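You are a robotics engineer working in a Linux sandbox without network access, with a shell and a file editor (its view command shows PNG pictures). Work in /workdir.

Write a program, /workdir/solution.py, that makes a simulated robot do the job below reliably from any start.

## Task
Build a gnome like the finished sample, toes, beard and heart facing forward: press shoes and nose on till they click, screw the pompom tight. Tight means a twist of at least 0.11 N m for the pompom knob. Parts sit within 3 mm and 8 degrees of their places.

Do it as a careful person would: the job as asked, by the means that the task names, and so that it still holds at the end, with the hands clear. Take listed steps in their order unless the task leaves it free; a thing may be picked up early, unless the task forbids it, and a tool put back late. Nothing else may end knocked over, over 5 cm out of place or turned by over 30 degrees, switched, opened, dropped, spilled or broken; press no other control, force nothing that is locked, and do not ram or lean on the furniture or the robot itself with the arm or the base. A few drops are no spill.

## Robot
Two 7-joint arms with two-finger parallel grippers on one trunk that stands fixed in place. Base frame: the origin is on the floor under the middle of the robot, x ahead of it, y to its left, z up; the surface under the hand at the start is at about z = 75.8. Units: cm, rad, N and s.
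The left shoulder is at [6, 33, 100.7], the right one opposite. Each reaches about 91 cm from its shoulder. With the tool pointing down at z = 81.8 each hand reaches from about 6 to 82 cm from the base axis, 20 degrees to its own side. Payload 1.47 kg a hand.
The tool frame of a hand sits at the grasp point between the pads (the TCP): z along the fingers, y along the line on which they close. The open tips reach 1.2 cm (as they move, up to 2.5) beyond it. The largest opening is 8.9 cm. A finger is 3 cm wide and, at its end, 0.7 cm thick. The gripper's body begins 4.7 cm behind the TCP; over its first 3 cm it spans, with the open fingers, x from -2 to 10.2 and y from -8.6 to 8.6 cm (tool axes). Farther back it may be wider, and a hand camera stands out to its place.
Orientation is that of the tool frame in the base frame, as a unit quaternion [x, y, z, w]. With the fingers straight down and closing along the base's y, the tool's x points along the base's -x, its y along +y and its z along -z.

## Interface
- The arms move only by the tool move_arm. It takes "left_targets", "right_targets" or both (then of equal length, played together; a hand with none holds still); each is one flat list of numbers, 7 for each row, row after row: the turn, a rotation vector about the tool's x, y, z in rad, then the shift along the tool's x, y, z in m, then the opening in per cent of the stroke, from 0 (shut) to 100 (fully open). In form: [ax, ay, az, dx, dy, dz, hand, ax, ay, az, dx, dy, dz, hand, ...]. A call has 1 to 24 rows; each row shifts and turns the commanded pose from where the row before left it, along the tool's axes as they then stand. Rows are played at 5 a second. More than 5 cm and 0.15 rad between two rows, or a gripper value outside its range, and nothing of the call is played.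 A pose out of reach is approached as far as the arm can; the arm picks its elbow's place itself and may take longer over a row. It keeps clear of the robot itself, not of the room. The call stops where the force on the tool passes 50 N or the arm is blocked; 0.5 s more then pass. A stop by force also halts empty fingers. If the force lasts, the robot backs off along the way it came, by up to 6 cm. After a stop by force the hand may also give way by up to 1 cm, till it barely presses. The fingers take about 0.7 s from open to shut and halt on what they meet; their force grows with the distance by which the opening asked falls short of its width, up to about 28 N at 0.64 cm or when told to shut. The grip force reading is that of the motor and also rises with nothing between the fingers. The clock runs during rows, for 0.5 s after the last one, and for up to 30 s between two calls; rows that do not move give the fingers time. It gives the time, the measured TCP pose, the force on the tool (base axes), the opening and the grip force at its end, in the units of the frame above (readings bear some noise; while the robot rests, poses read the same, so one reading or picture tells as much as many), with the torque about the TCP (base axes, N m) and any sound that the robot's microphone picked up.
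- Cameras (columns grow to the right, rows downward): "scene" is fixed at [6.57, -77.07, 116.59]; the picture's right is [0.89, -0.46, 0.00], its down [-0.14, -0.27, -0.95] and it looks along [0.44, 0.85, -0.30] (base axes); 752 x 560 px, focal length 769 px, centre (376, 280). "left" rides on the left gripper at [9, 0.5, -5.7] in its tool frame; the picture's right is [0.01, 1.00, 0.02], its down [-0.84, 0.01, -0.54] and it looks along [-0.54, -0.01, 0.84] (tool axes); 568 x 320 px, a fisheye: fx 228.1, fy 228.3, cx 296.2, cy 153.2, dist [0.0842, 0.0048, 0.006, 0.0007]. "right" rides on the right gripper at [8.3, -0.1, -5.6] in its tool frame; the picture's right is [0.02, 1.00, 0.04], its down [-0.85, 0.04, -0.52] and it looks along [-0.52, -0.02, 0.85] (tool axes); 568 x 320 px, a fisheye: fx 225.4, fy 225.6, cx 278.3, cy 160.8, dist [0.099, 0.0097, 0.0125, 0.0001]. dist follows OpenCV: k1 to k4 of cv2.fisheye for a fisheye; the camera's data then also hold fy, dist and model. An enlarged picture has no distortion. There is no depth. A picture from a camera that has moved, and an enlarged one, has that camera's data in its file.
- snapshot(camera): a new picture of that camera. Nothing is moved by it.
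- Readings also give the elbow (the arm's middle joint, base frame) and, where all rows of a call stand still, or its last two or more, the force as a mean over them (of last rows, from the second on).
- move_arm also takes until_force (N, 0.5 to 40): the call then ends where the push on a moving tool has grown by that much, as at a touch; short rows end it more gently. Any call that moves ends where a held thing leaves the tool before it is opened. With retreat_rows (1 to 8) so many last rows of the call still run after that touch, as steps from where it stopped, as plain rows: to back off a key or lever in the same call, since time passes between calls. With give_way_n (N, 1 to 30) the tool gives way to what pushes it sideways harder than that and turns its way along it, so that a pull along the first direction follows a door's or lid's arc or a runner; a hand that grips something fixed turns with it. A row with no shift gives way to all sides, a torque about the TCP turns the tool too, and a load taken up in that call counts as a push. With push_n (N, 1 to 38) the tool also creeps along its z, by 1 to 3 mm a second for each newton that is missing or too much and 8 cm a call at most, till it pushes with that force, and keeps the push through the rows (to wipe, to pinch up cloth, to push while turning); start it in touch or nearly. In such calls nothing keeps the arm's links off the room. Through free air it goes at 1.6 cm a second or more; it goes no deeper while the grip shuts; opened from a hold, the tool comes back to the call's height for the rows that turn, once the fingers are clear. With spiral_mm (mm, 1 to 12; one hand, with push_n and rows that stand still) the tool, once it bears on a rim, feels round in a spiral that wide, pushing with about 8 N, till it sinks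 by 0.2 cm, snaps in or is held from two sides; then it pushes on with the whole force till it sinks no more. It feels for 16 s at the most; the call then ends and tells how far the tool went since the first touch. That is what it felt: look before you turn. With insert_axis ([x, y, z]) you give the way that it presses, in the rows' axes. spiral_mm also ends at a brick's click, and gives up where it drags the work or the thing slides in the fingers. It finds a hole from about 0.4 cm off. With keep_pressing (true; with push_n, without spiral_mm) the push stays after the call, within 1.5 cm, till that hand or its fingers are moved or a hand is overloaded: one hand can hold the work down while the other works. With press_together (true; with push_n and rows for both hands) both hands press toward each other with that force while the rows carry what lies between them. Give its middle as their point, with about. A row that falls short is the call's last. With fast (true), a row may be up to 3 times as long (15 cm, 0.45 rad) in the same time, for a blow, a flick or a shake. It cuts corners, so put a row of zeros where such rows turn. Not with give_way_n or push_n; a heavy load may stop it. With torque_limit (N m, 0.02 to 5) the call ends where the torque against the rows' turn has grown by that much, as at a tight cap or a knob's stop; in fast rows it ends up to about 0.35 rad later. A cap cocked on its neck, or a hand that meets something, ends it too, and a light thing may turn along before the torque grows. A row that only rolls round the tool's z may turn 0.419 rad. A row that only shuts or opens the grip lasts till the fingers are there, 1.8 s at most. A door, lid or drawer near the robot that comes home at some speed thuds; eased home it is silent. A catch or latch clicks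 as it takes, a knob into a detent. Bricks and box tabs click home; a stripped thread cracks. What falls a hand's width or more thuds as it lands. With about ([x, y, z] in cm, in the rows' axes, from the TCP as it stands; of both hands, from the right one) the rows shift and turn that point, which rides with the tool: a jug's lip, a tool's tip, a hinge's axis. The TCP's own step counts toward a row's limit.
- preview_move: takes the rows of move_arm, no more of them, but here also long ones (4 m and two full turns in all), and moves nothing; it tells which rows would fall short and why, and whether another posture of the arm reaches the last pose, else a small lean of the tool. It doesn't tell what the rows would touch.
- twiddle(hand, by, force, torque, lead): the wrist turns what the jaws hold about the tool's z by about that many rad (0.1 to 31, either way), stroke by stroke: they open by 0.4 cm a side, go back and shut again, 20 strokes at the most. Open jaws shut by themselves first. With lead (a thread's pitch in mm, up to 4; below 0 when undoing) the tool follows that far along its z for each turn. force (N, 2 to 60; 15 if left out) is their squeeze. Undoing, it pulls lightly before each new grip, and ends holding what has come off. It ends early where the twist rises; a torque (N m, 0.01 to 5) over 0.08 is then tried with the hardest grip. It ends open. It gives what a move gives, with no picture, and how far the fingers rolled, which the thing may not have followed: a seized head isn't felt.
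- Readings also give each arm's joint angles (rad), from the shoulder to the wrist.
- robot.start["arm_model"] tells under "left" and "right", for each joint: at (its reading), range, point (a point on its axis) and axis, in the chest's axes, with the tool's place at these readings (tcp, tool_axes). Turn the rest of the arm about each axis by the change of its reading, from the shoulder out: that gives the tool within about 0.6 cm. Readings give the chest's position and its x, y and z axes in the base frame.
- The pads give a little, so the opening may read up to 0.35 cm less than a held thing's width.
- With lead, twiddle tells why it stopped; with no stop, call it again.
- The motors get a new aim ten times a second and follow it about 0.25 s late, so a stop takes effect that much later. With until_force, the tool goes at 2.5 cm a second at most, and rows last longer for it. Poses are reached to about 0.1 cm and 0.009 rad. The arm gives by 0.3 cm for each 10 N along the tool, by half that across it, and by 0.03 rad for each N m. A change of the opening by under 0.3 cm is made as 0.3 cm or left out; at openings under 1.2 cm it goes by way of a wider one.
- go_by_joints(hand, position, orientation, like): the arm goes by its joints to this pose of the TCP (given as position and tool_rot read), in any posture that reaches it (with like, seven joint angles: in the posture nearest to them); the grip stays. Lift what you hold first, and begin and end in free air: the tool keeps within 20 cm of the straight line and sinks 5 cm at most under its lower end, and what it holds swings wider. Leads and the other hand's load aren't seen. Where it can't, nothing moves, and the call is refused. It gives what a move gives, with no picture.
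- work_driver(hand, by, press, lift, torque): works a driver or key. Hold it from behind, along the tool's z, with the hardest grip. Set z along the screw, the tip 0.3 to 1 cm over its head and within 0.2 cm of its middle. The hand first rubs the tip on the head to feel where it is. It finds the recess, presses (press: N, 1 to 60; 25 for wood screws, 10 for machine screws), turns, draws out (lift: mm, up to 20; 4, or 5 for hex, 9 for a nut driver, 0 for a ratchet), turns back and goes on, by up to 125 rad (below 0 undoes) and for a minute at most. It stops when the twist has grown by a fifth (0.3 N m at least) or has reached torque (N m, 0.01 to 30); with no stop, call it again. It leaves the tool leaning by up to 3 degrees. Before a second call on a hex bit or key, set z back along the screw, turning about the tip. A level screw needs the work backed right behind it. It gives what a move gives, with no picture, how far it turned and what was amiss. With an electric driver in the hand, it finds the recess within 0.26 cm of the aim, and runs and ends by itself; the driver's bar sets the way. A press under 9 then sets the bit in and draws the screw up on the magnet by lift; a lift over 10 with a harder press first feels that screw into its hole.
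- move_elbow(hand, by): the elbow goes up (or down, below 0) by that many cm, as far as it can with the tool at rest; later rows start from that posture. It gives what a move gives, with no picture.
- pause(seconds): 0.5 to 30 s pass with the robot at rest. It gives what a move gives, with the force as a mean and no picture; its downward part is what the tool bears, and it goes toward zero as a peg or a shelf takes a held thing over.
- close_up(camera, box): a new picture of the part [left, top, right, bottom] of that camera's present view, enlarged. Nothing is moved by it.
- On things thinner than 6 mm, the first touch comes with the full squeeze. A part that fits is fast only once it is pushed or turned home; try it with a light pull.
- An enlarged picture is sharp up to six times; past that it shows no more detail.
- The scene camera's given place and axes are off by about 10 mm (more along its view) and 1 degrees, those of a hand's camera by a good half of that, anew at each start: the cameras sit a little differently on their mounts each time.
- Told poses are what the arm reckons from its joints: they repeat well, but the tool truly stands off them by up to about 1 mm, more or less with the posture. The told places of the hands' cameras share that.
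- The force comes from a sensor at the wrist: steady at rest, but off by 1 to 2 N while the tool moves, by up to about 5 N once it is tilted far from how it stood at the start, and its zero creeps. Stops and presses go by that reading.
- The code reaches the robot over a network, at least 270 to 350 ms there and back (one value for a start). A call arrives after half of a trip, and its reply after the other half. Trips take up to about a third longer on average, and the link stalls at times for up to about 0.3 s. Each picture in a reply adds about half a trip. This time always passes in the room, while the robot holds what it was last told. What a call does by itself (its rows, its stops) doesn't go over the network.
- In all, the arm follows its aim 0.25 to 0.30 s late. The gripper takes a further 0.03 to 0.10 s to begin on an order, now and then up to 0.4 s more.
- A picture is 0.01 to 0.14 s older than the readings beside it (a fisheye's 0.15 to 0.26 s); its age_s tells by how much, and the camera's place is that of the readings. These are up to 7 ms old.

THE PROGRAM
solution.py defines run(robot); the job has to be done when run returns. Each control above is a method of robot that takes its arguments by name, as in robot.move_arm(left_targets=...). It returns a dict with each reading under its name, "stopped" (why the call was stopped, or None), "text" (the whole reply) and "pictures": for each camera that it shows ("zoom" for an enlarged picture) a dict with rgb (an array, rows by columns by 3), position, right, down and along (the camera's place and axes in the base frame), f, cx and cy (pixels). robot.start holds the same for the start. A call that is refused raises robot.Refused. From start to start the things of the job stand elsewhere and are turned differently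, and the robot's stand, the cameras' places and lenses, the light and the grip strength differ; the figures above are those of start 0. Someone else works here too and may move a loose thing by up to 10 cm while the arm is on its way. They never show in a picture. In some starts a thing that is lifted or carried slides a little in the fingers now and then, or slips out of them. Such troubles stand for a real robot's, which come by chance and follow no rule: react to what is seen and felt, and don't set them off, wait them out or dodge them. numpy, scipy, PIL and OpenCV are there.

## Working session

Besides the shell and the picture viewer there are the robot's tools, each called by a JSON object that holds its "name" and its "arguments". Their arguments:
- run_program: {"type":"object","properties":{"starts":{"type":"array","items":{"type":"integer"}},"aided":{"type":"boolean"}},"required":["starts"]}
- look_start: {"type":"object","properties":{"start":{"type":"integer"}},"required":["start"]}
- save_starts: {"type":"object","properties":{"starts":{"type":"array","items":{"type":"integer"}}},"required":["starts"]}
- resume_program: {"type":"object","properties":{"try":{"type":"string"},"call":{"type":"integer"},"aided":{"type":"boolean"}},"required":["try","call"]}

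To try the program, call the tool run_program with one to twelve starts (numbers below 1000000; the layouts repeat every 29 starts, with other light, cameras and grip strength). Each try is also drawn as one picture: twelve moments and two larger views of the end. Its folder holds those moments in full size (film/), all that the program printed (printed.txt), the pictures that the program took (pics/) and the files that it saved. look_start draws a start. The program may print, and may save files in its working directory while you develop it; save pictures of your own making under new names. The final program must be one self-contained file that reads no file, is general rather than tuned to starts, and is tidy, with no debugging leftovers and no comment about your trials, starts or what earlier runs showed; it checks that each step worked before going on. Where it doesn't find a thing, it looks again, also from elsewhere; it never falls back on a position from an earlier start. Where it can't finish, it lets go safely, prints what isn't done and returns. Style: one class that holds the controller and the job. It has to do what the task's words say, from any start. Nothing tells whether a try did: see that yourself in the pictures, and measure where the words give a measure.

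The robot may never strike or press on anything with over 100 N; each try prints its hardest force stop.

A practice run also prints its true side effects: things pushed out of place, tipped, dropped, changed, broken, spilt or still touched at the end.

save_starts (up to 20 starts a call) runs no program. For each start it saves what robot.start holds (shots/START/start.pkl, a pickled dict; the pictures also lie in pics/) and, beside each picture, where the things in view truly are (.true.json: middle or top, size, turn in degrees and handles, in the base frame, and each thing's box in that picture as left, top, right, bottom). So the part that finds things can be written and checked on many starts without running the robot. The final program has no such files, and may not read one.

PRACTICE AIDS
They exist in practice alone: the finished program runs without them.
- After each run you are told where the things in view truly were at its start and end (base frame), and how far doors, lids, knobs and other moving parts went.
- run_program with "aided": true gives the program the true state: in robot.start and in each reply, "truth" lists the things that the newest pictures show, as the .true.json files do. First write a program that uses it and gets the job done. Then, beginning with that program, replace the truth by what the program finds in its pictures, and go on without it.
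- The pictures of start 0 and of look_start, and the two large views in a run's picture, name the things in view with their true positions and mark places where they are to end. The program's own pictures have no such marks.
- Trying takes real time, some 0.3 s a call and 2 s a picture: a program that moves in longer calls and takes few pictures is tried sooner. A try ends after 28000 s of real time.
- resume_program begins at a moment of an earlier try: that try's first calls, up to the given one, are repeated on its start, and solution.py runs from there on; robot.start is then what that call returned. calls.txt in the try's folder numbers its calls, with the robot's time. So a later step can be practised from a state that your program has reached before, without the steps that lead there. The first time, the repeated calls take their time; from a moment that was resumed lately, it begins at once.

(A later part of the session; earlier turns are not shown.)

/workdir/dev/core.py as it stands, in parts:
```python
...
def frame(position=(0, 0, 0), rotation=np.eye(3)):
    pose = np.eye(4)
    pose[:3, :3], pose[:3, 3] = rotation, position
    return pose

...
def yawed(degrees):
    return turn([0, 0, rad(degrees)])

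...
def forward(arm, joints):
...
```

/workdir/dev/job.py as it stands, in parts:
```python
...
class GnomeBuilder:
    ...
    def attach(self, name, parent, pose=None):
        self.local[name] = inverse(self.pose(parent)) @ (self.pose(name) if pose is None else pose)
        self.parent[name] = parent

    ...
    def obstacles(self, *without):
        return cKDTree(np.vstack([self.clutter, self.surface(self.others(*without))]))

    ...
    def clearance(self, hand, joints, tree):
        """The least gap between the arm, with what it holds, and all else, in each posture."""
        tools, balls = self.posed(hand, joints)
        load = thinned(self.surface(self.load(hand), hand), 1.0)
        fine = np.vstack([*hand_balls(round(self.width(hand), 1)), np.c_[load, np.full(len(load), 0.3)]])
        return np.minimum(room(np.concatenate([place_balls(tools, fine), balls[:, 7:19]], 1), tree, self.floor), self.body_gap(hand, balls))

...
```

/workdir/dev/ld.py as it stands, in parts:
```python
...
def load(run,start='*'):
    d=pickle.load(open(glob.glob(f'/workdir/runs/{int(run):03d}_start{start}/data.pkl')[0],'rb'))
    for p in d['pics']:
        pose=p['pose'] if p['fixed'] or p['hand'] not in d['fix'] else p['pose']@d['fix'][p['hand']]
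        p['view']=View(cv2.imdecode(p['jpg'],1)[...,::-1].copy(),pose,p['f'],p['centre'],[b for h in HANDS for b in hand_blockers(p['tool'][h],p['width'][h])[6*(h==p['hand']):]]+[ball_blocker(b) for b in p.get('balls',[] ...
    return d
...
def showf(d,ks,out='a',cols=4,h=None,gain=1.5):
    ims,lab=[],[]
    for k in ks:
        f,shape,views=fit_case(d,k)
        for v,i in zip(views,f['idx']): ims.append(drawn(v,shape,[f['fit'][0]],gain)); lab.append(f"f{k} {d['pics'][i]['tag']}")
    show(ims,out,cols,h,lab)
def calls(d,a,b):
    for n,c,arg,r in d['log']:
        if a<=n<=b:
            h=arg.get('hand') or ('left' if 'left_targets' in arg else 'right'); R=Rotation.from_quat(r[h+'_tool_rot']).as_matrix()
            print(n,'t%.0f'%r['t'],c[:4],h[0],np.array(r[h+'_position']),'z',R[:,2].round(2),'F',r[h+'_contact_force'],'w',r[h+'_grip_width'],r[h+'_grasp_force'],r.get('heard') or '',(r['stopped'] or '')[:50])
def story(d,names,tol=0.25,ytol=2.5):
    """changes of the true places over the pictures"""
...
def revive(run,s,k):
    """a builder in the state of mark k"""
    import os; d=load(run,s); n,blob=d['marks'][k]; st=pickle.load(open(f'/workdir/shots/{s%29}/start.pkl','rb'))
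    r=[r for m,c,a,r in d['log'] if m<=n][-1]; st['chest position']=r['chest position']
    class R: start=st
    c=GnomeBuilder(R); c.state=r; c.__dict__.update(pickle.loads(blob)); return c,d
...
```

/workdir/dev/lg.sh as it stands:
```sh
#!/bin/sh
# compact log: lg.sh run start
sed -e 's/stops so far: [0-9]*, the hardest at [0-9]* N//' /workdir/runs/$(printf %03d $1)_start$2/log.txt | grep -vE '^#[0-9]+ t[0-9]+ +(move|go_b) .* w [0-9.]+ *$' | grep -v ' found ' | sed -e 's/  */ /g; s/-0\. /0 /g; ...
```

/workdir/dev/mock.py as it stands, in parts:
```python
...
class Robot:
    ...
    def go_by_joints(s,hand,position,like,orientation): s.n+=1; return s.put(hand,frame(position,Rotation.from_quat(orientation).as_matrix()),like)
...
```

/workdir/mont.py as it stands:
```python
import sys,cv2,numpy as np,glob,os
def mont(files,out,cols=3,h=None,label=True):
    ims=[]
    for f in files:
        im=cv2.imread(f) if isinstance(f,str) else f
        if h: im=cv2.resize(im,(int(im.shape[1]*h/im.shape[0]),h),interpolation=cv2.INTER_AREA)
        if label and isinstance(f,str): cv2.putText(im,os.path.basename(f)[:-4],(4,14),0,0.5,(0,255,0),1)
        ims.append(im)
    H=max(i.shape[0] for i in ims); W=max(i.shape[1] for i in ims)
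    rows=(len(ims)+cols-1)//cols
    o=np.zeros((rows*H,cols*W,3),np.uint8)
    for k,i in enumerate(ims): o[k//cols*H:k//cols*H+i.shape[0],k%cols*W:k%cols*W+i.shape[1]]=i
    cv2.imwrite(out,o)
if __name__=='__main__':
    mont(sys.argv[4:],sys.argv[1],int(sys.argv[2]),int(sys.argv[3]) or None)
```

```bash
cd /workdir/dev; cat det.py; sed -n 1,175p vis.py
```

```text
CELL = 0.4
TALL = 16
GRID = np.stack(np.meshgrid(np.arange(15, 100, CELL), np.arange(-62, 70, CELL), indexing="ij"), -1)
Look = namedtuple("Look", "mark merit patches")
LOOKS = {
    "base": Look((0, 0, 2.2), 0.12, [(6.5, 7.3, 9.5, 0.95, 0.03, -0.17)]),
    "sample": Look((0, 0, 2.2), 0.08, [(6.5, 7.3, 9.5, 0.7, 0.1, -0.1)]),
    "hat": Look((0, 0, 2.0), 0.17, [(2.5, 3.2, 4.4, 0.8, 0.48, 0.15)]),
    "body": Look((0, 0, 5.5), 0.11, [(2.6, 3.1, 4.4, 0.7, 0.0, 0.0)]),
    "beard": Look((0, 0, 2.6), 0.08, [(0.2, 0.9, 2.5, -1.0, 0.1, -0.1), (2.6, 3.1, 4.4, 0.5, -0.08, 0.06)]),
    "heart": Look((0, 0, 10.4), 0.22, [(1.3, 2.1, 3.0, 0.9, 1.05, 0.25)]),
    "pompom": Look((0, 0, 1.3), 0.25, [(1.3, 1.7, 2.7, 0.95, -0.03, -0.02)]),
    "nose": Look((0, 0, 0.9), 0.25, [(0.9, 1.3, 2.3, 0.95, 0.08, -0.15)]),
    "shoe": Look((0.6, 0, 1.0), 0.14, [(1.2, 1.9, 2.9, 0.4, 0.32, -0.22)]),
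}
RESTS = {"beard": [frame((0, 0, 6.8))], "heart": LYING["heart"]}

def paint(image, view, pieces, value, border):
    for piece in pieces:
        ahead = piece.points[(piece.points - view.pose[:3, 3]) @ view.pose[:3, 2] > 1]
        if len(ahead):
            hull = cv2.convexHull(np.rint(np.clip(project(view, ahead), -9999, 9999)).astype(np.int32))
            cv2.fillConvexPoly(image, hull, value)
            cv2.polylines(image, [hull], True, value, border)
    return image

def tones(view):
    """Brightness, redness and blueness on a log scale; NaN where the view is covered."""
    red, green, blue = cv2.split(np.log(cv2.GaussianBlur(view.rgb.astype(np.float32), (0, 0), 1.5) + 8))
    return paint(cv2.merge([np.maximum(red, 4), red - green, blue - green]), view, view.covers, [np.nan] * 3, 5)

def layer(views, images, height, grid=GRID):
    """What each image shows at the grid's points at that height; NaN where it does not see them."""
    points = np.dstack([grid, np.full(grid.shape[:2], height)])
    return np.array([cv2.remap(image, np.clip(project(view, points), -9, 9999).astype(np.float32), None, cv2.INTER_NEAREST, borderValue=[np.nan] * 3)
                     for view, image in zip(views, images)])

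def blobs(views, patches, height):
    """The places where the views agree on such patches at that height, with their scores, the likeliest first."""
    stack = layer(views, map(tones, views), height)
    count = np.isfinite(stack).sum(0)
    seen = (count >= 2).astype(np.float32)
    agreed = np.nan_to_num(np.take_along_axis(np.sort(stack, 0), np.maximum(count - 1, 0)[None] // 2, 0)[0])
    score = seen[..., 0] * np.minimum(count[..., 0] / 4, 1) ** 0.3
    for inner, gap, outer, *contrast in patches:
        reach = int(outer / CELL)
        distance = CELL * np.hypot(*np.mgrid[-reach:reach + 1, -reach:reach + 1])
        means, scatter = [], 0
        for kernel, weight in (distance <= inner, 0.5), ((distance >= gap) & (distance <= outer), 2):
            share, first, second = (cv2.filter2D(seen * agreed ** power, -1, kernel / kernel.sum()) for power in range(3))
            means.append(first / np.maximum(share, 0.01))
            scatter = scatter + weight * np.abs(second / np.maximum(share, 0.01) - means[-1] ** 2) @ [1, 3, 3] + (1 - share[..., 0]) ** 3
        found, wanted = (means[0] - means[1]) * [1, 2, 2], np.array(contrast) * [1, 2, 2]
        match = found @ wanted / (wanted @ wanted)
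        stray = ((found - match[..., None] * wanted) ** 2).sum(-1)
        score = score * (np.tanh(np.maximum(match, 0)) / np.sqrt(1 + 6 * (scatter + stray) / (wanted @ wanted))) ** (1 / len(patches))
    peaks = (score == ndimage.maximum_filter(score, 2 * reach + 1)) & (score > 0.18)
    return sorted(zip(score[peaks], np.c_[GRID[peaks], np.full(peaks.sum(), height)]), key=lambda peak: -peak[0])

def evidence(views, shape, pose, reach=0.3):
    """How much of the outline lies on edges where the pose is best shifted over the table within that reach; and that pose."""
    shifts = np.array([(x, y, 0) for x, y in product(np.linspace(-0.7, 0.7, 15) * reach, repeat=2)])
    pieces, scores = [moved(piece, pose) for piece in shape], np.zeros(len(shifts))
    for view in views:
        points, normals = seen_outline(view, pieces, 0.12)
        strength = ndimage.maximum_filter1d(edge_strength(view, points, normals, reach), 1 + 2 * round(3 / reach))
        columns = np.rint(20 + shifts @ normals.T * 20 / reach).astype(int)
        scores += (strength / (strength + 20) - 0.3)[np.arange(len(points)), columns].sum(1)
    return scores.max(), shifted(pose, shifts[scores.argmax()])

def likeliest(views, shape, poses, reach=0.3):
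    return [pose for _, pose in sorted((evidence(views, shape, pose, reach) for pose in poses), key=lambda entry: -entry[0])]

def facing(views, point):
    """The views that show the point, the closest first."""
    seeing = [view for view in views if inside(view, project(view, point), 30) and not hidden(view.pose[:3, 3], point[None], view.covers)[0]]
    return sorted(seeing, key=lambda view: np.linalg.norm(view.pose[:3, 3] - point) / view.f)

def recognise(views, name, shape, rest, point):
    """The fit of the part in that resting pose with its mark at the point, turned as suits the views best."""
    views = facing(views, point)[:5]
    pose = shifted(rest, point - carry(rest, LOOKS[kind(name)].mark))
    if len(views) < 2:
        return Fit(pose, 0, 0, 0)
    turning = SYMMETRY[kind(name)] < 3 or abs(rest[2, 2]) < 0.99
    if turning:
        pose = likeliest(views[:4], shape, [frame(point, yawed(yaw)) @ shifted(pose, -point) for yaw in range(0, 360, 6)], 0.9)[0]
    return fit_pose(shape, pose, views, [0.001, 0.001, 0.1 if turning else 0.001, 0.35, 0.35, 0.1, 0.01], frame(point))

def recognise_lying(views, name, shape, point):
    """The best fit of a part near the point among all the ways in which it can lie."""
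    poses, middle = [], MIDDLES[name]
    for rest in LYING[name]:
        step = 360 if SYMMETRY[name] > 2 and abs(rest[2, 2]) > 0.999 else 5 if name == "heart" else 12
        poses += [frame(point, yawed(yaw)) @ shifted(rest, -carry(rest, middle) * [1, 1, 0]) for yaw in range(0, 360, step)]
    rough = likeliest(views, shape, poses, 3.0)[0]
    poses = likeliest(views, shape, [shifted(pose, (carry(rough, middle) - point) * [1, 1, 0]) for pose in poses], 0.9)
    plain = [pose for pose in poses if abs(pose[2, 2]) > 0.999]
    fits = [fit_pose(shape, pose, views, [0.1] * 3 + [0.2] * 3 + [0.01], frame(carry(pose, middle))) for pose in poses[:8]]
    fits += [fit_pose(shape, pose, views, [0.01, 0.01, 0.1] + [0.2] * 3 + [0.01], frame(carry(pose, middle))) for pose in plain[:2]]
    return max(fits, key=lambda fit: fit.length * (fit.support - 0.6 + 0.01 * (fit.pose[2, 2] > 0.999)))

def carve(views, known, table, bench):
    """Points in the low things that lie about besides the known pieces: what most views show warmer or brighter than the bench."""
    grid, heights, masks = GRID[::2, ::2], table + np.arange(1, 5.6, 0.75), []
    for view in views:
        image = tones(view)
        bare = layer([view], [image], table, bench[None])[0, 0]
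        bare = bare[np.isfinite(bare[:, 0])]
        bright, red, blue = cv2.split(image - np.median(bare, 0) if len(bare) > 10 else image * np.nan)
        mask = ((red - blue > 0.2) | (red > 0.25) | (bright > 0.6) & (blue < 0.13)) & (image[..., 0] > 4.1)
        masks.append(paint(np.where(np.isnan(bright), bright, mask), view, known, 0.4, 9))
    stack = np.array([layer(views, masks, height, grid) for height in heights])
    count = np.isfinite(stack).sum(1)
    level, *cell = np.nonzero(np.minimum.accumulate((count >= 2) & (np.nansum(stack, 1) > 0.7 * count)))
    return np.c_[grid[tuple(cell)], heights[level]]

def outskirts(places, table):
    """Points that wall off the table far from these places, where tall things may stand."""
    grid = GRID[::8, ::8].reshape(-1, 2)
    away = cKDTree(places).query(grid)[0] * (grid[:, 0] > places[:, 0].min())
    return np.array([(*cell, table + height) for cell, distance in zip(grid, away) if distance > 19
                     for height in (np.linspace(3, TALL, 5) if distance < 23 else [TALL])])

def mat_edge(view, table):
    """How far ahead the blue cutting mat begins; the parts lie in front of it."""
    bright, red, blue = np.moveaxis(layer([view], [tones(view)], table)[0], -1, 0)
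    lane = np.isfinite(bright) & (np.abs(GRID[..., 1] - view.pose[1, 3]) < 12)
    bluish = lane & (bright > 4) & (blue > np.nanpercentile(blue, 30) + 0.12)
    rows = ndimage.uniform_filter1d(bluish.sum(1) / np.maximum(lane.sum(1), 1), 9) > 0.3
    return GRID[rows, 0, 0].min(initial=85)

Piece = namedtuple("Piece", "points planes centre radius")

def convex(*clouds):
    points = np.vstack(clouds)
    centre = (points.min(0) + points.max(0)) / 2
    return Piece(points, np.unique(ConvexHull(points).equations.round(4), axis=0), centre, np.linalg.norm(points - centre, axis=1).max())

def moved(piece, pose):
    return Piece(carry(pose, piece.points), piece.planes @ inverse(pose), carry(pose, piece.centre), piece.radius)

def lathe(*profile, at=np.eye(4), sides=36):
    """Points on a solid turned about z; the profile lists (radius, height)."""
    rings = np.vstack([np.linspace(a, b, 2 + int(np.hypot(*np.subtract(b, a)) / 0.8))[:-1] for a, b in zip(profile, profile[1:])] + [profile[-1]])
    angles = np.linspace(0, 2 * np.pi, sides, endpoint=False)
    return carry(at, np.stack(np.broadcast_arrays(rings[:, :1] * np.cos(angles), rings[:, :1] * np.sin(angles), rings[:, 1:]), -1).reshape(-1, 3))

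def turned(*profile, **options):
    return convex(lathe(*profile, **options))

def disc(radius, height, **options):
    return turned((radius, height - 0.005), (radius, height + 0.005), **options)

def bead(radius, middle):
    angles = np.linspace(np.arccos(middle / radius), np.pi - 0.05, 14)
    return turned(*zip(radius * np.sin(angles), middle - radius * np.cos(angles)))

def block(centre, half):
    return convex(np.array(list(np.ndindex(2, 2, 2))) * 2 * np.asarray(half) - half + centre)

def strand(degrees):
    length = 4.35 - 2.75 * abs(degrees) / 60
    rings = [(2.85, 0.35, 0.2), (3.35, -0.6, 0.42), (3.4, -0.55 * length, 0.4), (3.25, -length, 0.08)]
    return convex(*[lathe((size, z), at=frame(rotation=yawed(degrees)) @ frame((out, 0, 0)), sides=8) for out, z, size in rings])

def lobe(side):
    edge = [(0, 8.25), (1.15, 9.5), (1.62, 10), (1.92, 10.5), (2, 10.9), (1.85, 11.4), (1.5, 11.75), (1.05, 11.87), (0.5, 11.7), (0.2, 11.4), (-0.1, 10.85), (-0.1, 8.5)]
    return convex([(x, side * y, z) for x in (-0.6, 0.6) for y, z in edge])

ALONG_X = turn([0, np.pi / 2, 0])
PEGS = {"shoe1": frame((4.6, 2.0, 2.2)), "shoe2": frame((4.6, -2.0, 2.2))}
SOCKET = frame((1.02, 5.6, 0))
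TOE = frame((1.49, 0, 0))
SHAPES = {
    "base": [turned((0.395, 2.2), (0.395, 20.2)), turned((0.37, 20.2), (0.39, 21.25), (0.3, 21.4)), disc(0.31, 2.2, at=SOCKET),
             *[turned((0.3, 0), (0.3, 0.72), (0.18, 0.9), at=peg) for peg in PEGS.values()]],
    "shoe": [turned((1.16, 0), (1.25, 0.2), (1.25, 1.1), (1.09, 1.6), (0.69, 1.95), (0.02, 2.1)),
             turned((0.9, 0), (1.04, 0.19), (1.05, 0.8), (0.8, 1.3), at=TOE), disc(0.8, 1.3, at=TOE), disc(0.32, 0)],
    "nose": [bead(1.095, 0.9), disc(0.32, 0)],
    "pompom": [bead(1.495, 1.3), disc(0.43, 0)],
    "body": [turned((2.4, 0), (2.7, 0.5), (2.8, 2), (2.8, 4.5), (2.68, 5.95), (2.35, 6.6)), disc(2.35, 6.6), disc(0.46, 6.6), disc(2.4, 0), disc(0.46, 0)],
    "hat": [turned((2.8, 0), (2.9, 0.1), (2.9, 1.45)), turned((2.88, 1.45), (0.95, 8.6), (0.8, 8.8)), disc(0.8, 8.8), disc(0.46, 8.8)],
    "beard": [turned((2.6, 0), (2.8, 0.2), (2.8, 2.4), (2.6, 2.6)), disc(0.46, 2.6), disc(0.46, 0),
              turned((0.3, 3.1), (0.3, 3.72), (0.18, 3.9), at=frame((0, 0, 1.4), ALONG_X)),
              turned((0.63, 2.7), (0.63, 3.1), at=frame((0, 0, 1.4), ALONG_X)), *map(strand, range(-60, 61, 12))],
    "heart": [turned((0.2, 0), (0.3, 0.15), (0.3, 8.5)), lobe(-1), lobe(1)],
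    "stand": [turned((0.95, -6.8), (0.95, -0.05)), turned((0.35, 0), (0.35, 1.4))],
}
SEATS = {**PEGS, "body": frame((0, 0, 2.2)), "nose": frame((3.1, 0, 1.4), ALONG_X), "beard": frame((0, 0, 8.8)),
         "heart": SOCKET @ frame((0, 0, 0.65)), "hat": frame((0, 0, 11.4)), "pompom": frame((0, 0, 20.2))}
ENTRIES = {"shoe": 0.9, "nose": 0.9, "heart": 1.55, **{name: 21.4 - SEATS[name][2, 3] for name in ("body", "beard", "hat", "pompom")}}
SYMMETRY = {"base": 1, "sample": 1, "shoe": 1, "beard": 1, "heart": 2, "body": 24, "hat": 24, "nose": 24, "pompom": 24}
SHAPES["sample"] = [moved(piece, SEATS[name]) for name in ("hat", "pompom", "heart") for piece in SHAPES[name]]

def outline(view, points, spacing):
    """Points along the silhouette of a convex cloud, and their outward normals."""
    eye = view.pose[:3, 3]
    points = points[(points - eye) @ view.pose[:3, 2] > 3]
    if len(points) < 4:
        return np.zeros((0, 3)), np.zeros((0, 3))
    corners = points[cv2.convexHull(project(view, points).astype(np.float32), returnPoints=False)[:, 0]]
    edges = np.roll(corners, -1, 0) - corners
    normals = cross(edges, unit(corners - eye))
    gone = np.r_[0, np.cumsum(np.linalg.norm(normals, axis=1))]
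    place = np.interp(np.arange(spacing / 2, gone[-1], spacing), gone, np.arange(len(gone)))
    edge = place.astype(int)
    return corners[edge] + (place - edge)[:, None] * edges[edge], unit(normals[edge])

def hidden(eye, points, pieces, slack=0.3):
    """Whether any of the pieces stands between the eye and each point, or holds the point."""
    sight, covered = points - eye, np.zeros(len(points), bool)
    distance = np.linalg.norm(sight, axis=1)
    for piece in pieces:
        offset = piece.centre - eye
        near = ~covered & (offset @ offset - (sight @ offset / distance) ** 2 < piece.radius ** 2)
        if near.any():
            rate, room = sight[near] @ piece.planes[:, :3].T, -(piece.planes[:, :3] @ eye + piece.planes[:, 3])
            share = room / np.where(np.abs(rate) < 1e-9, 1e-9, rate)
            enter, leave = np.where(rate < 0, share, 0).max(1), np.where(rate >= 0, share, np.inf).min(1)
            covered[near] = (enter < leave) & (enter < 1 - slack / distance[near]) | ((rate - room).max(1) < -0.03)
    return covered

def inside(view, pixels, border=3):
    return ((pixels > border) & (pixels < np.array(view.rgb.shape[1::-1]) - 1 - border)).all(-1)

def seen_outline(view, pieces, spacing=0.08):
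    """The visible outline of the pieces: points and normals."""
    eye, found = view.pose[:3, 3], []
    for piece in pieces:
        points, normals = outline(view, piece.points, spacing)
        keep = inside(view, project(view, points))
        for margin in (-0.06, 0.06):
            keep[keep] = ~hidden(eye, (points + margin * normals)[keep], [other for other in pieces if other is not piece] + list(view.covers))
        found.append(np.hstack([points, normals])[keep])
    return np.hsplit(np.vstack(found), 2)

def sample(image, pixels):
    pixels = pixels.astype(np.float32)
    return cv2.remap(image, pixels[..., 0], pixels[..., 1], cv2.INTER_LINEAR, borderMode=cv2.BORDER_REPLICATE)

def edge_strength(view, points, normals, reach):
    """How strong an edge runs along the outline at each of 41 steps across it, from -reach to reach."""
    if not len(points):
        return np.zeros((0, 41))
    along = cross(normals, unit(points - view.pose[:3, 3]))
    lines = points[:, None] + np.linspace(-1.05, 1.05, 43)[:, None] * reach * normals[:, None]
    image = cv2.GaussianBlur(view.rgb.astype(np.float32), (0, 0), 0.8)
    colours = np.array([sample(image, project(view, lines + side * along[:, None])) for side in (-0.03, 0, 0.03)])
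    across = np.linalg.norm((colours[:, :, 2:] - colours[:, :, :-2]).mean(0), axis=2)
    askew = np.linalg.norm(colours[2, :, 1:-1] - colours[0, :, 1:-1], axis=2) * min(reach / 0.6, 1)
    pixels = view.f * reach / 10 / np.linalg.norm(points - view.pose[:3, 3], axis=1, keepdims=True)
    return np.sqrt(np.maximum(across ** 2 - 5 * askew ** 2, 0)) / np.minimum(pixels / 0.6, 1)

Fit = namedtuple("Fit", "pose swell support length")

def fit_pose(shape, pose, views, spread, about, swell=0.0):
    """Fits a part's outline to the edges in the views.

    `spread` is the prior uncertainty of the turn (3) and shift (3) in the frame `about`, and of the outline's swell."""
    spread, x, chance = np.array(spread, float), np.zeros(7), np.random.default_rng(0)
    def placed(x):
        return about @ nudge(x * spread) @ inverse(about) @ pose
    reach = np.clip(2.5 * max(spread[3:6].max(), 2 * spread[:3].max()), 0.3, 2.0)
    for reach in [*np.geomspace(reach, 0.25, 3), 0.2, 0.2, 0.2]:
        slopes, strengths = [], []
        for view in views:
            points, normals = seen_outline(view, [moved(piece, placed(x)) for piece in shape])
            points = points + (swell + x[6] * spread[6]) * normals
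            strengths.append(edge_strength(view, points, normals, reach))
            lever, push = points - carry(about, (x * spread)[3:6]), normals @ about[:3, :3]
            slopes.append(np.c_[cross(lever @ about[:3, :3], push), push, np.ones(len(points))] * spread)
        if sum(map(len, slopes)) < 10:
            return Fit(pose, swell, 0.0, 0.0)
        slope, strength = np.vstack(slopes), np.vstack(strengths)
        rows, steps = np.arange(len(slope)), np.linspace(-reach, reach, 41)
        if reach > 0.21:
            merit = strength / (strength + 15)
            merit = cv2.GaussianBlur(merit - merit.mean(1, keepdims=True), (5, 1), 1.0)
            middle, scatter = np.zeros(7), np.linalg.inv(np.eye(7) + slope.T @ slope / len(slope) / (reach / 3) ** 2)
            for _ in range(5):
                tries = np.vstack([middle, chance.multivariate_normal(middle, scatter, 300)])
                columns = np.clip(np.rint(20 + tries @ slope.T * 20 / reach), 0, 40).astype(int)
                best = tries[np.argsort(0.3 * ((x + tries) ** 2).sum(1) - merit[rows, columns].sum(1))[:20]]
                middle, scatter = best[:8].mean(0), np.cov(best.T) + 0.1 * scatter
            x = x + middle
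            continue
        peaks = np.pad((strength[:, 1:-1] >= strength[:, :-2]) & (strength[:, 1:-1] > strength[:, 2:]), ((0, 0), (1, 1)))
        peak = np.clip((peaks * strength / (strength + 15) * np.exp(-0.5 * (steps / 0.08) ** 2)).argmax(1), 1, 39)
        before, top, after = (strength[rows, peak + k] for k in (-1, 0, 1))
        offset = steps[peak] + reach / 20 * np.clip(0.5 * (after - before) / np.maximum(2 * top - before - after, 1e-6), -0.5, 0.5)
        change = np.zeros(7)
        for _ in range(4):
            miss = offset - slope @ change
            weight = 150 * top ** 2 / (top ** 2 + 5 ** 2) / (1 + (miss / 0.04) ** 2) ** 2
            change = np.linalg.solve(slope.T * weight @ slope + np.eye(7), slope.T @ (weight * offset) - x)
        x = x + change
    good = (np.abs(miss) < 0.06) & (top > 4)
    return Fit(placed(x), swell + x[6] * spread[6], good.mean(), 0.08 * len(good))

def hand_blockers(tool, opening):
    """The hand as pieces that may hide something: six of its body, then those of its fingers."""
    return [moved(block(box[:3], box[3:6] + box[6] + 0.08), tool) for box in hand_boxes(opening)]

def ball_blocker(ball):
    return turned(*ball[3] * np.array([(0.4, -0.9), (0.9, -0.4), (0.9, 0.4), (0.4, 0.9)]), at=frame(ball[:3]), sides=8)
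```

```bash
cd /workdir/dev; ./lg.sh 34 349 | sed -n '/#57[0-9]/,/#750/p' | grep -v 'fit[0-9]* \(base\|sample\|pompom\)' | cut -c1-170 | head -40; tail -30 ../runs/034_start349/printed.txt | cut -c1-200; ls ../runs/034_start349
```

```text
#575 t948 fit78 body base [55.11 -9.07 77.38] 68.6 d [0.01 0.12 -0.08] [0 0 -0.] sup 0.83 len 14 err [-0.1 -0.1 0]
#575 t948 fit79 beard base [55.28 -9.14 84.04] -170.5 d [-0.05 0.03 -0.01] [0 -0.2 0] sup 0.80 len 90 err [-0.1 0 0] -1
#575 t948 fit80 nose beard [52.26 -9.65 85.53] -39.9 d [0.05 -0.05 -0.08] [0 0 0.] sup 0.94 len 14 err [0 0 0.]
#575 t948 fit81 heart base [55.09 -14.73 75.91] -167.7 d [-0.05 -0.07 -0.01] [-2.3 1. 3.7] sup 0.89 len 42 err [-0.1 0 0.1] -180
#575 t948 fit82 shoe1 base [50.97 -11.78 77.46] -171.2 d [0 -0.01 -0.01] [0 0 0.2] sup 0.83 len 28 err [-0.1 -0.1 0] -0
#575 t948 fit83 shoe2 base [50.36 -7.82 77.46] -172.8 d [0.02 -0.01 0] [0 0 0.5] sup 0.89 len 28 err [-0.1 0 0] 0
#575 t948 == hat
#583 t962 fit84 hat None [56.57 -27.33 75.31] 180.0 d [-0.04 -0.01 0.07] [0 -0.1 0] sup 0.98 len 67 err [0 0 0.]
#587 t971 grip r [56.62 -27.34 81.98] F [-0.1, 0.3, 2.8] tw -0.03 w 4.04 G 26.9 tilt 0
#588 t971 fit85 hat right [56.66 -27.32 75.32] -179.5 d [-0.09 -0.01 0.01] [0 1. 0.5] sup 0.89 len 28 err [0 0 0.]
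#592 t980 go_b r [57.87 -23.15 95.1] F [-1.1, 1.5, 1.5] tw -0.01 w 0.0 heard: thud stopped (right hand): the held thing left the tool; the commanded pose is now the measu
#592 t980 !! the hat slipped out
#627 t1032 tour left edge 64 table 75.22
#662 t1084 tour right edge 63 table 75.22
#662 t1084 fit90 hat base [55.28 -9.11 84.93] -171.3 d [-0.03 0.02 -1.7] [-0.3 0 0] sup 0.64 len 146 err [-16.8 7.6 11.8]
#662 t1084 == hat
#670 t1102 fit91 hat base [55.26 -9.12 84.56] -66.3 d [0.01 -0.02 -0.37] [-0.1 0 0] sup 0.37 len 56 err [-16.8 7.6 11.5]
#670 t1102 !! the hat is not where it was
#705 t1158 tour left edge 64 table 75.22
#738 t1205 tour right edge 63 table 75.22
#738 t1205 fit94 hat base [55.29 -9.1 84.92] -66.2 d [0.01 0 -0.04] [0 0 -0.] sup 0.64 len 144 err [-16.8 7.6 11.8]
#738 t1205 == hat
#746 t1226 fit96 hat base [55.27 -9.08 84.68] -66.2 d [-0.03 -0.02 -0.24] [0 0 -0.] sup 0.39 len 62 err [-16.8 7.6 11.6]
#746 t1226 !! the hat is not where it was
#781 t1281 tour left edge 64 table 75.22
#814 t1329 tour right edge 63 table 75.22
#814 t1329 fit99 hat base [55.3 -9.11 84.92] -66.1 d [0 -0.01 -0.02] [0 0 0.] sup 0.63 len 143 err [-16.8 7.6 11.8]
#814 t1329 == hat
#822 t1351 fit101 hat base [55.31 -9.08 84.76] -66.1 d [-0.03 0.02 -0.16] [0 0 -0.] sup 0.34 len 53 err [-16.8 7.6 11.7]
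#822 t1351 !! the hat is not where it was
#857 t1406 tour left edge 64 table 75.22
#890 t1454 tour right edge 63 table 75.22
#890 t1454 fit104 hat base [55.28 -9.1 84.92] -66.2 d [0 -0.01 0.03] [0 0 -0.] sup 0.61 len 137 err [-16.8 7.6 11.8]
#890 t1454 == hat
#898 t1475 fit106 hat base [55.33 -9.07 84.89] -66.2 d [-0.01 0.06 -0.03] [0 0 0.] sup 0.28 len 51 err [-16.7 7.6 11.8]
#898 t1475 !! the hat is not where it was
#900 t1481 end
hat: the hat slipped out
hat: the hat is not where it was
hat: the hat is not where it was
hat: the hat is not where it was
hat: the hat is not where it was
too many surveys
calls.txt
data.pkl
film
film.png
log.txt
pics
printed.txt
solution.py
```

```bash
cd /workdir/dev; OMP_NUM_THREADS=1 python - <<'E'
exec(open('ld.py').read())
d=load(34,349)
story(d,['hat'])
showf(d,[90,91],cols=4,h=380)
for t in d['pics'][-1]['truth']: print({k:t[k] for k in t if k in('name','centre','size','tilt','yaw')})
E
```

```text
#9  hat[56.6, -27.3, 79.7] -9
#590  hat[56.5, -27.3, 86.6] -11
#599  hat[72.1, -16.7, 77.5] -84
{'name': 'log slice base', 'centre': [55.1, -9.2, 86.0], 'size': [14.0, 14.0, 21.4], 'yaw': -81.0, 'tilt': 0}
{'name': 'gnome body', 'centre': [55.2, -9.0, 80.7], 'size': [5.6, 5.6, 6.6], 'yaw': -118.0, 'tilt': 0}
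{'name': 'gnome beard', 'centre': [54.8, -9.2, 83.2], 'size': [7.0, 6.9, 6.8], 'yaw': -80.0, 'tilt': 90}
{'name': 'gnome hat', 'centre': [72.1, -16.7, 77.5], 'size': [5.8, 5.8, 8.8], 'yaw': -84.0, 'tilt': 106}
{'name': 'heart pick', 'centre': [55.1, -15.0, 81.8], 'size': [4.0, 1.2, 11.9], 'yaw': 102.0, 'tilt': 2}
{'name': 'gnome shoe', 'centre': [50.4, -11.8, 78.5], 'size': [2.5, 3.8, 2.1], 'yaw': -81.0, 'tilt': 0}
{'name': 'gnome shoe', 'centre': [49.8, -7.9, 78.5], 'size': [2.5, 3.8, 2.1], 'yaw': -83.0, 'tilt': 0}
{'name': 'gnome nose', 'centre': [51.3, -9.8, 85.5], 'size': [2.2, 2.2, 2.0], 'yaw': 100.0, 'tilt': 90}
{'name': 'pompom knob', 'centre': [44.8, 9.8, 76.6], 'size': [3.0, 3.0, 2.8], 'yaw': 40.0, 'tilt': 0}
{'name': 'small wooden heart', 'centre': [66.9, -6.5, 76.1], 'size': [4.5, 4.1, 1.2], 'yaw': 80.0, 'tilt': 0}
{'name': 'drying stand', 'centre': [56.8, 9.9, 79.3], 'size': [13.0, 8.0, 8.2], 'yaw': -105.0, 'tilt': 0}
{'name': 'hot glue stick', 'centre': [75.1, 1.7, 76.1], 'size': [1.1, 1.1, 10.0], 'yaw': 94.0, 'tilt': 90}
{'name': 'loose rose head', 'centre': [79.3, -14.3, 77.4], 'size': [6.6, 6.6, 3.8], 'yaw': -21.0, 'tilt': 180}
{'name': 'loose rose head', 'centre': [74.7, -23.8, 77.4], 'size': [6.6, 6.6, 3.8], 'yaw': -74.0, 'tilt': 0}
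{'name': 'small wooden heart', 'centre': [80.2, -7.3, 76.1], 'size': [4.5, 4.1, 1.2], 'yaw': 129.0, 'tilt': 0}
{'name': 'sample sign', 'centre': [37.6, 32.4, 77.2], 'size': [9.0, 2.2, 4.0], 'yaw': -87.0, 'tilt': 0}
```

View /workdir/pics/a.png

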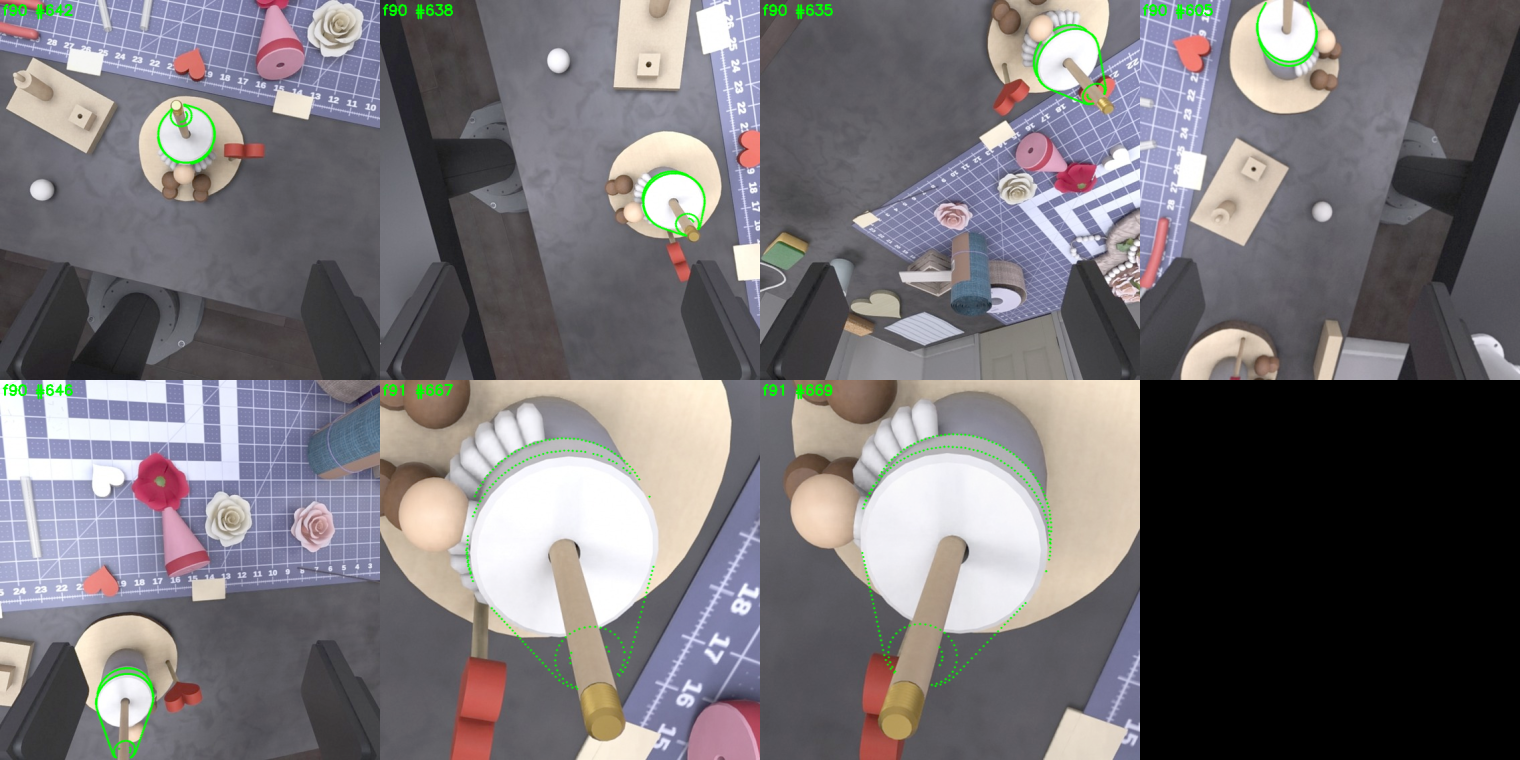

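```bash
cd /workdir/dev; ./lg.sh 34 345 | sed -n '/== shoe2/,/#240/p' | cut -c1-170 | head -22;  OMP_NUM_THREADS=1 python - <<'E'
exec(open('ld.py').read())
d=load(34,345)
story(d,['base'])
calls(d,222,234)
E
```

```text
#211 t365 == shoe2
#219 t378 fit18 shoe2 None [43.6 -23.65 76.87] -141.1 d [0.05 0.1 0.05] [0 0 -0.1] sup 0.99 len 27 err [0 -0.1 0] -0
#223 t385 grip r [43.11 -24.16 79.91] F [0.3, 0.4, -0.8] tw 0.01 w 2.45 G 27.4 tilt 21
#224 t385 fit19 shoe2 right [43.65 -23.7 76.83] -141.0 d [0 0.07 -0.03] [0 0.1 0.1] sup 0.93 len 10 err [0 -0.1 0] 0
#226 t389 fit20 base None [52.03 -18.02 76.65] 170.5 d [-0.07 -0.11 -0.12] [0 0 0.] sup 0.95 len 30 err [0.2 0 -0.2] -1
#227 t389 fit21 body None [38.12 -40.42 76.94] -0.0 d [0 0 0.] [0 0 -0.] sup 0.00 len 0 err [0 0.1 0.1]
#228 t389 fit22 hat None [52.22 -35.04 76.75] 0.0 d [0 0.12 -0.14] [0 0 0.] sup 0.89 len 11 err [0 0.2 -0.2]
#231 t399 go_b r [46.47 -17.07 90.03] F [1.0, 0.2, -0.7] tw -0.01 w 2.45 stopped (right hand): the force on the tool passed its limit at 50 N (the readings are from after
#231 t399 !! stopped (right hand): the force on the tool passed its limit at 50 N (the readings are from after the stop); the commanded pose is now the measured one
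#231 t399 -- set down shoe2
#235 t408 fit23 shoe2 right [39.04 -25.92 84.29] 2.0 d [-0.05 0.03 -0.01] [0.9 -0.1 2.2] sup 0.99 len 10 err [-0.1 0 -0.1] 2
#246 t422 feed 0.18:0 0.39:0 0.73:0 0.92:0 1.13:0 1.38:0 1.60:0 1.85:2 1.85:7 h -2.13
#285 t482 tour left edge 71 table 76.88
#318 t531 tour right edge 65 table 76.88
#318 t531 fit24 base None [52.13 -18.17 76.92] 168.7 d [-0.19 0.02 0.16] [-0.1 -0.1 -1.8] sup 0.06 len 165 err [1.5 -6.9 0] -55
#318 t531 fit25 sample None [63.57 23.23 76.93] 168.6 d [0 -0.02 -0.01] [0 0 0.] sup 0.91 len 220 
#318 t531 fit26 hat None [52.21 -35.17 76.83] -0.0 d [-0.01 -0.01 -0.06] [0 0 -0.] sup 0.97 len 162 err [0 0 -0.1]
#318 t531 fit27 body None [38.08 -40.43 76.79] -0.0 d [-0.03 0 -0.15] [-0.1 0.1 0] sup 0.68 len 62 err [0 0.1 0]
#318 t531 fit28 beard None [59.61 8.98 83.74] 166.0 d [0.02 -0.02 0.01] [0 -0.1 0] sup 0.79 len 159 err [0.1 0.1 0.1] -0
#318 t531 fit29 heart None [40.54 -6.87 77.63] 166.6 d [-0.09 -0.01 0.02] [-0.1 0.3 0.5] sup 0.89 len 125 err [0.1 0.1 0.2] 108
#318 t531 fit30 pompom None [39.42 -13.05 76.84] -0.0 d [-0.03 0.03 -0.06] [0 0 0.] sup 0.99 len 47 err [0 0.1 0]
#318 t531 fit31 nose None [40.65 -34.42 76.84] 0.0 d [0 -0.01 -0.03] [0 0 0.] sup 0.97 len 34 err [-0.1 0.1 -0.1]
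#10  base[51.9, -18.1, 87.6] -99
#235  base[50.6, -11.3, 87.6] -46
#394  base[51.9, -10.3, 88.4] -45
#396  base[53.2, -9.1, 89.1] -45
#398  base[50.8, -11.3, 87.6] -45
222 t383 move r [ 43.12 -24.17  79.89] z [ 0.25  0.26 -0.93] F [0.4, 0.4, -0.8] w 4.37 0.1  
223 t385 move r [ 43.11 -24.16  79.91] z [ 0.25  0.26 -0.93] F [0.3, 0.4, -0.8] w 2.45 27.4  
225 t389 move r [ 43.11 -24.23  86.94] z [ 0.25  0.26 -0.93] F [0.5, 0.1, -0.7] w 2.45 26.9  
229 t392 go_b r [ 44.35 -21.2   91.45] z [ 0.27  0.33 -0.91] F [0.1, 0.1, -0.5] w 2.45 27.2  
230 t396 go_b r [ 43.45 -22.34  90.18] z [ 0.35  0.09 -0.93] F [1.0, 0.1, -1.0] w 2.45 27.4  
231 t399 go_b r [ 46.47 -17.07  90.03] z [ 0.24 -0.   -0.97] F [1.0, 0.2, -0.7] w 2.45 27.0  stopped (right hand): the force on the tool passed
232 t404 go_b r [ 42.37 -23.18  88.57] z [ 0.1  -0.05 -0.99] F [-0.3, 0.4, -1.0] w 2.45 26.4  
233 t407 go_b r [ 36.4  -27.04  86.61] z [-0.27 -0.19 -0.94] F [0.4, 0.2, -0.1] w 2.45 26.8  
234 t408 go_b r [ 39.77 -25.93  87.38] z [-0.35 -0.04 -0.94] F [0.2, 0.7, -0.3] w 2.45 26.4  
```

```bash
cd /workdir/dev; ./lg.sh 34 351 | grep -E 'examine|==|!!|set down|thud' | cut -c1-170 | head -50
```

```text
#76 t135 == shoe1
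#154 t288 == shoe2
#217 t380 == body
#239 t418 go_b r [55.36 -14.09 94.45] F [0.9, -0.1, 0.1] tw 0.00 w 0.0 heard: thud stopped (right hand): the held thing left the tool; the commanded pose is now the measu
#239 t418 !! the body slipped out
#328 t562 -- examine37 body [47. -20.4 78.9] False [0 0 3.3] tilt 0 true []
#348 t602 -- examine38 body [72.2 -45.2 78.9] False [0 0 3.3] tilt 0 true []
#376 t654 -- examine39 body [77.8 2.8 78.9] False [0 0 3.3] tilt 0 true []
#462 t804 -- examine48 body [81.8 -62. 78.9] False [0 0 3.3] tilt 0 true []
#482 t844 -- examine49 body [91. -46.4 78.9] False [0 0 3.3] tilt 0 true []
#502 t885 -- examine50 body [57.4 44.4 78.9] False [0 0 3.3] tilt 0 true []
#583 t1022 -- examine59 body [70.2 33.6 78.9] False [0 0 3.3] tilt 0 true []
#606 t1066 -- examine60 body [60.2 15.2 78.9] False [0 0 3.3] tilt 0 true []
#628 t1108 -- examine61 body [95.8 -36. 78.9] False [0 0 3.3] tilt 0 true []
#715 t1255 -- examine70 body [47. -20.4 78.9] True [47.4 -20.2 79.2] tilt 180 true []
#715 t1255 == body
#715 t1255 -- set down body
#770 t1376 -- examine74 body [41. -10 79.3] True [41.3 -10.9 78.7] tilt 90 true [([41.3, -11.0, 78.7], 90)]
#770 t1376 == body
#770 t1376 -- set down body
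#833 t1506 -- examine80 body [43. -14.1 79.3] True [42.8 -13.9 79.2] tilt 0 true [([42.9, -14.0, 79.2], 0)]
#833 t1506 == body
#894 t1614 == nose
#935 t1710 !! missed the nose
#939 t1718 -- set down beard
#1048 t1897 -- examine107 nose [37.8 3.2 77.1] True [37.9 3.1 76.9] tilt 0 true [([37.9, 3.2, 76.9], 0)]
#1048 t1897 == nose
#1146 t2073 -- set down beard
#1181 t2138 == beard
#1249 t2244 == heart
#1330 t2368 == hat
#1344 t2398 !! the hat slipped out
#1437 t2547 -- examine159 hat [61. -11.2 78.9] True [61.6 -11.4 80.3] tilt 0 true [([61.6, -11.5, 80.3], 0)]
#1437 t2547 == hat
#1490 t2636 == pompom
#1633 t2888 == heart
```

```bash
cd /workdir/dev; OMP_NUM_THREADS=1 python - <<'E'
exec(open('ld.py').read())
d=load(34,345)
L={n:(c,a,r) for n,c,a,r in d['log']}
for n in (229,230,231):
    c,a,r=L[n]; print(np.array(a['position']),Rotation.from_quat(a['orientation']).as_matrix().T.round(2).tolist(),np.array(a['like']),np.array(r['right_joint angles']),r['t'])
c,_=revive(34,345,1)
q0=np.array(L[230][2]['right_joint angles']); q1=np.array(L[231][1]['like'])
Q=np.linspace(q0,q1,9); c.state=L[230][2]
print(c.clearance('right',Q,c.obstacles('shoe2')))
c.attach('base',None,frame((50.6,-11.3,76.85),yawed(-136)))
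print(c.clearance('right',Q,c.obstacles('shoe2')))
print(forward(c.arm['right'],Q)[0][:,:3,3])
E
grep -n -i "hardest" ../runs/034_start345/log.txt | tail -1 | cut -c1-400; grep -n "^ *23[0-2]" ../runs/034_start345/calls.txt | cut -c1-300
```

```text
[ 44.32 -21.18  91.43] [[-0.67, -0.61, -0.42], [-0.69, 0.72, 0.06], [0.27, 0.33, -0.91]] [ 0.23 -0.35 -0.01  2.67  0.54  0.53  2.19] [ 0.24 -0.35 -0.02  2.67  0.54  0.53  2.19] 391.7
[ 43.41 -22.34  90.13] [[0.05, 0.99, 0.12], [0.93, -0.09, 0.35], [0.35, 0.09, -0.93]] [ 0.34 -0.4  -0.07  2.77 -0.08  0.39 -1.16] [ 0.35 -0.4  -0.09  2.77 -0.09  0.39 -1.15] 396.5
[ 47.06 -15.3   88.06] [[-0.93, 0.05, -0.36], [0.05, 1.0, 0.0], [0.36, -0.01, -0.93]] [ 0.41 -0.11  0.02  2.55 -0.41  0.41 -2.3 ] [ 0.45 -0.16 -0.04  2.49 -0.19  0.59 -2.09] 398.6
[6.03 4.34 3.19 3.06 3.31 2.91 3.04 2.76 2.7 ]
[7.67 8.38 7.39 5.59 4.12 2.96 2.66 2.85 2.36]
[[ 43.4  -22.38  90.16]
 [ 43.93 -21.65  90.01]
 [ 44.44 -20.87  89.84]
 [ 44.94 -20.05  89.63]
 [ 45.41 -19.18  89.38]
 [ 45.86 -18.27  89.1 ]
 [ 46.29 -17.32  88.79]
 [ 46.69 -16.33  88.44]
 [ 47.05 -15.31  88.06]]
230:230 396.5 s go_by_joints
231:231 398.6 s go_by_joints
232:232 404.4 s go_by_joints
```

```bash
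cd /workdir/dev; cat > ../solution.py <<'E'
import numpy as np
def run(robot):
    def where(tag):
        r=robot.snapshot(camera="scene")
        print(tag,[(t['centre'],t['yaw'],t.get('tilt')) for t in r['truth'] if t['name']=='log slice base' and 'size' in t])
    where(229)
    r=robot.go_by_joints(hand='right',position=[43.41,-22.34,90.13],orientation=ORI,like=[0.34,-0.4,-0.07,2.77,-0.08,0.39,-1.16])
    where(230)
E
OMP_NUM_THREADS=1 python - <<'E'
import pickle
d=pickle.load(open('/workdir/runs/034_start345/data.pkl','rb'))
L={n:(c,a,r) for n,c,a,r in d['log']}
open('/workdir/solution.py','a').write('ORI=%r\n'%L[230][1]['orientation'])
print(L[231][2].keys())
E
```

```text
dict_keys(['stopped', 't', 'left_position', 'left_tool_rot', 'left_contact_force', 'left_ft_torque', 'left_grip_width', 'left_grasp_force', 'left_joint angles', 'left_elbow', 'right_position', 'right_tool_rot', 'right_contact_force', 'right_ft_torque', 'right_grip_width', 'right_grasp_force', 'right_joint angles', 'right_elbow', 'chest position', 'chest axes', 'stops so far', 'stopped (right hand)'])
```

{"name": "resume_program", "arguments": {"try": "034_start345", "call": 229, "aided": true}}

```text
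start 345: the program ran to its end; ended at 397 s after 3 calls; force stops 0; side effects: gnome base is still touched; gnome shoe is still touched; picture: runs/035_start345/film.png
truly, at the start (base frame, cm): log slice base middle [51.9, -18.1, 87.6], turned -99.0 degrees; gnome body middle [38.1, -40.5, 80.1], turned 11.0 degrees; gnome beard middle [59.0, 9.0, 82.8], turned -104.0 degrees; gnome hat middle [52.2, -35.2, 81.3], turned -93.0 degrees; heart pick middle [43.5, -1.9, 77.4], turned 149.0 degrees; gnome shoe middle [43.1, -24.0, 77.9], turned -51.0 degrees; gnome shoe middle [48.1, 7.2, 77.9], turned -178.0 degrees; gnome nose middle [40.7, -34.5, 77.9], turned 79.0 degrees; pompom knob middle [39.4, -13.1, 78.2], turned 165.0 degrees; sample sign middle [46.8, 17.6, 78.8], turned -113.0 degrees; finished sample gnome middle [63.3, 22.8, 88.4], turned -102.0 degrees; drying stand middle [58.5, 6.6, 80.9], turned -104.0 degrees; loose rose head middle [60.1, -39.7, 79.0], turned -85.0 degrees; loose rose head middle [69.7, -28.2, 79.0], turned -68.0 degrees; small wooden heart middle [71.4, -18.3, 77.7], turned 40.0 degrees; pliers middle [73.0, 4.0, 77.9], turned 59.0 degrees
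truly, at the end (base frame, cm): log slice base middle [44.7, -16.2, 89.7], turned -104.0 degrees; gnome body middle [38.1, -40.5, 80.1], turned 11.0 degrees; gnome beard middle [59.0, 9.0, 82.8], turned -104.0 degrees; gnome hat middle [52.2, -35.2, 81.3], turned -93.0 degrees; heart pick middle [43.5, -1.9, 77.4], turned 149.0 degrees; gnome shoe middle [44.2, -21.5, 88.5], turned 168.0 degrees; gnome shoe middle [44.1, -18.5, 80.7], turned -104.0 degrees; gnome nose middle [40.7, -34.5, 77.9], turned 79.0 degrees; pompom knob middle [39.4, -13.1, 78.2], turned 165.0 degrees; loose rose head middle [60.1, -39.7, 79.0], turned -85.0 degrees; loose rose head middle [69.7, -28.2, 79.0], turned -68.0 degrees; small wooden heart middle [71.4, -18.3, 77.7], turned 40.0 degrees; drying stand middle [58.5, 6.6, 80.9], turned -104.0 degrees; small wooden heart middle [77.3, -24.2, 77.7], turned 60.0 degrees; hot glue stick middle [76.0, -8.0, 77.7], turned 94.0 degrees; loose rose head middle [67.5, -49.2, 79.0], turned -177.0 degrees
229 [([51.8, -18.1, 87.6], -99.0, 0)]
230 [([44.7, -16.2, 89.7], -103.0, 34)]
```

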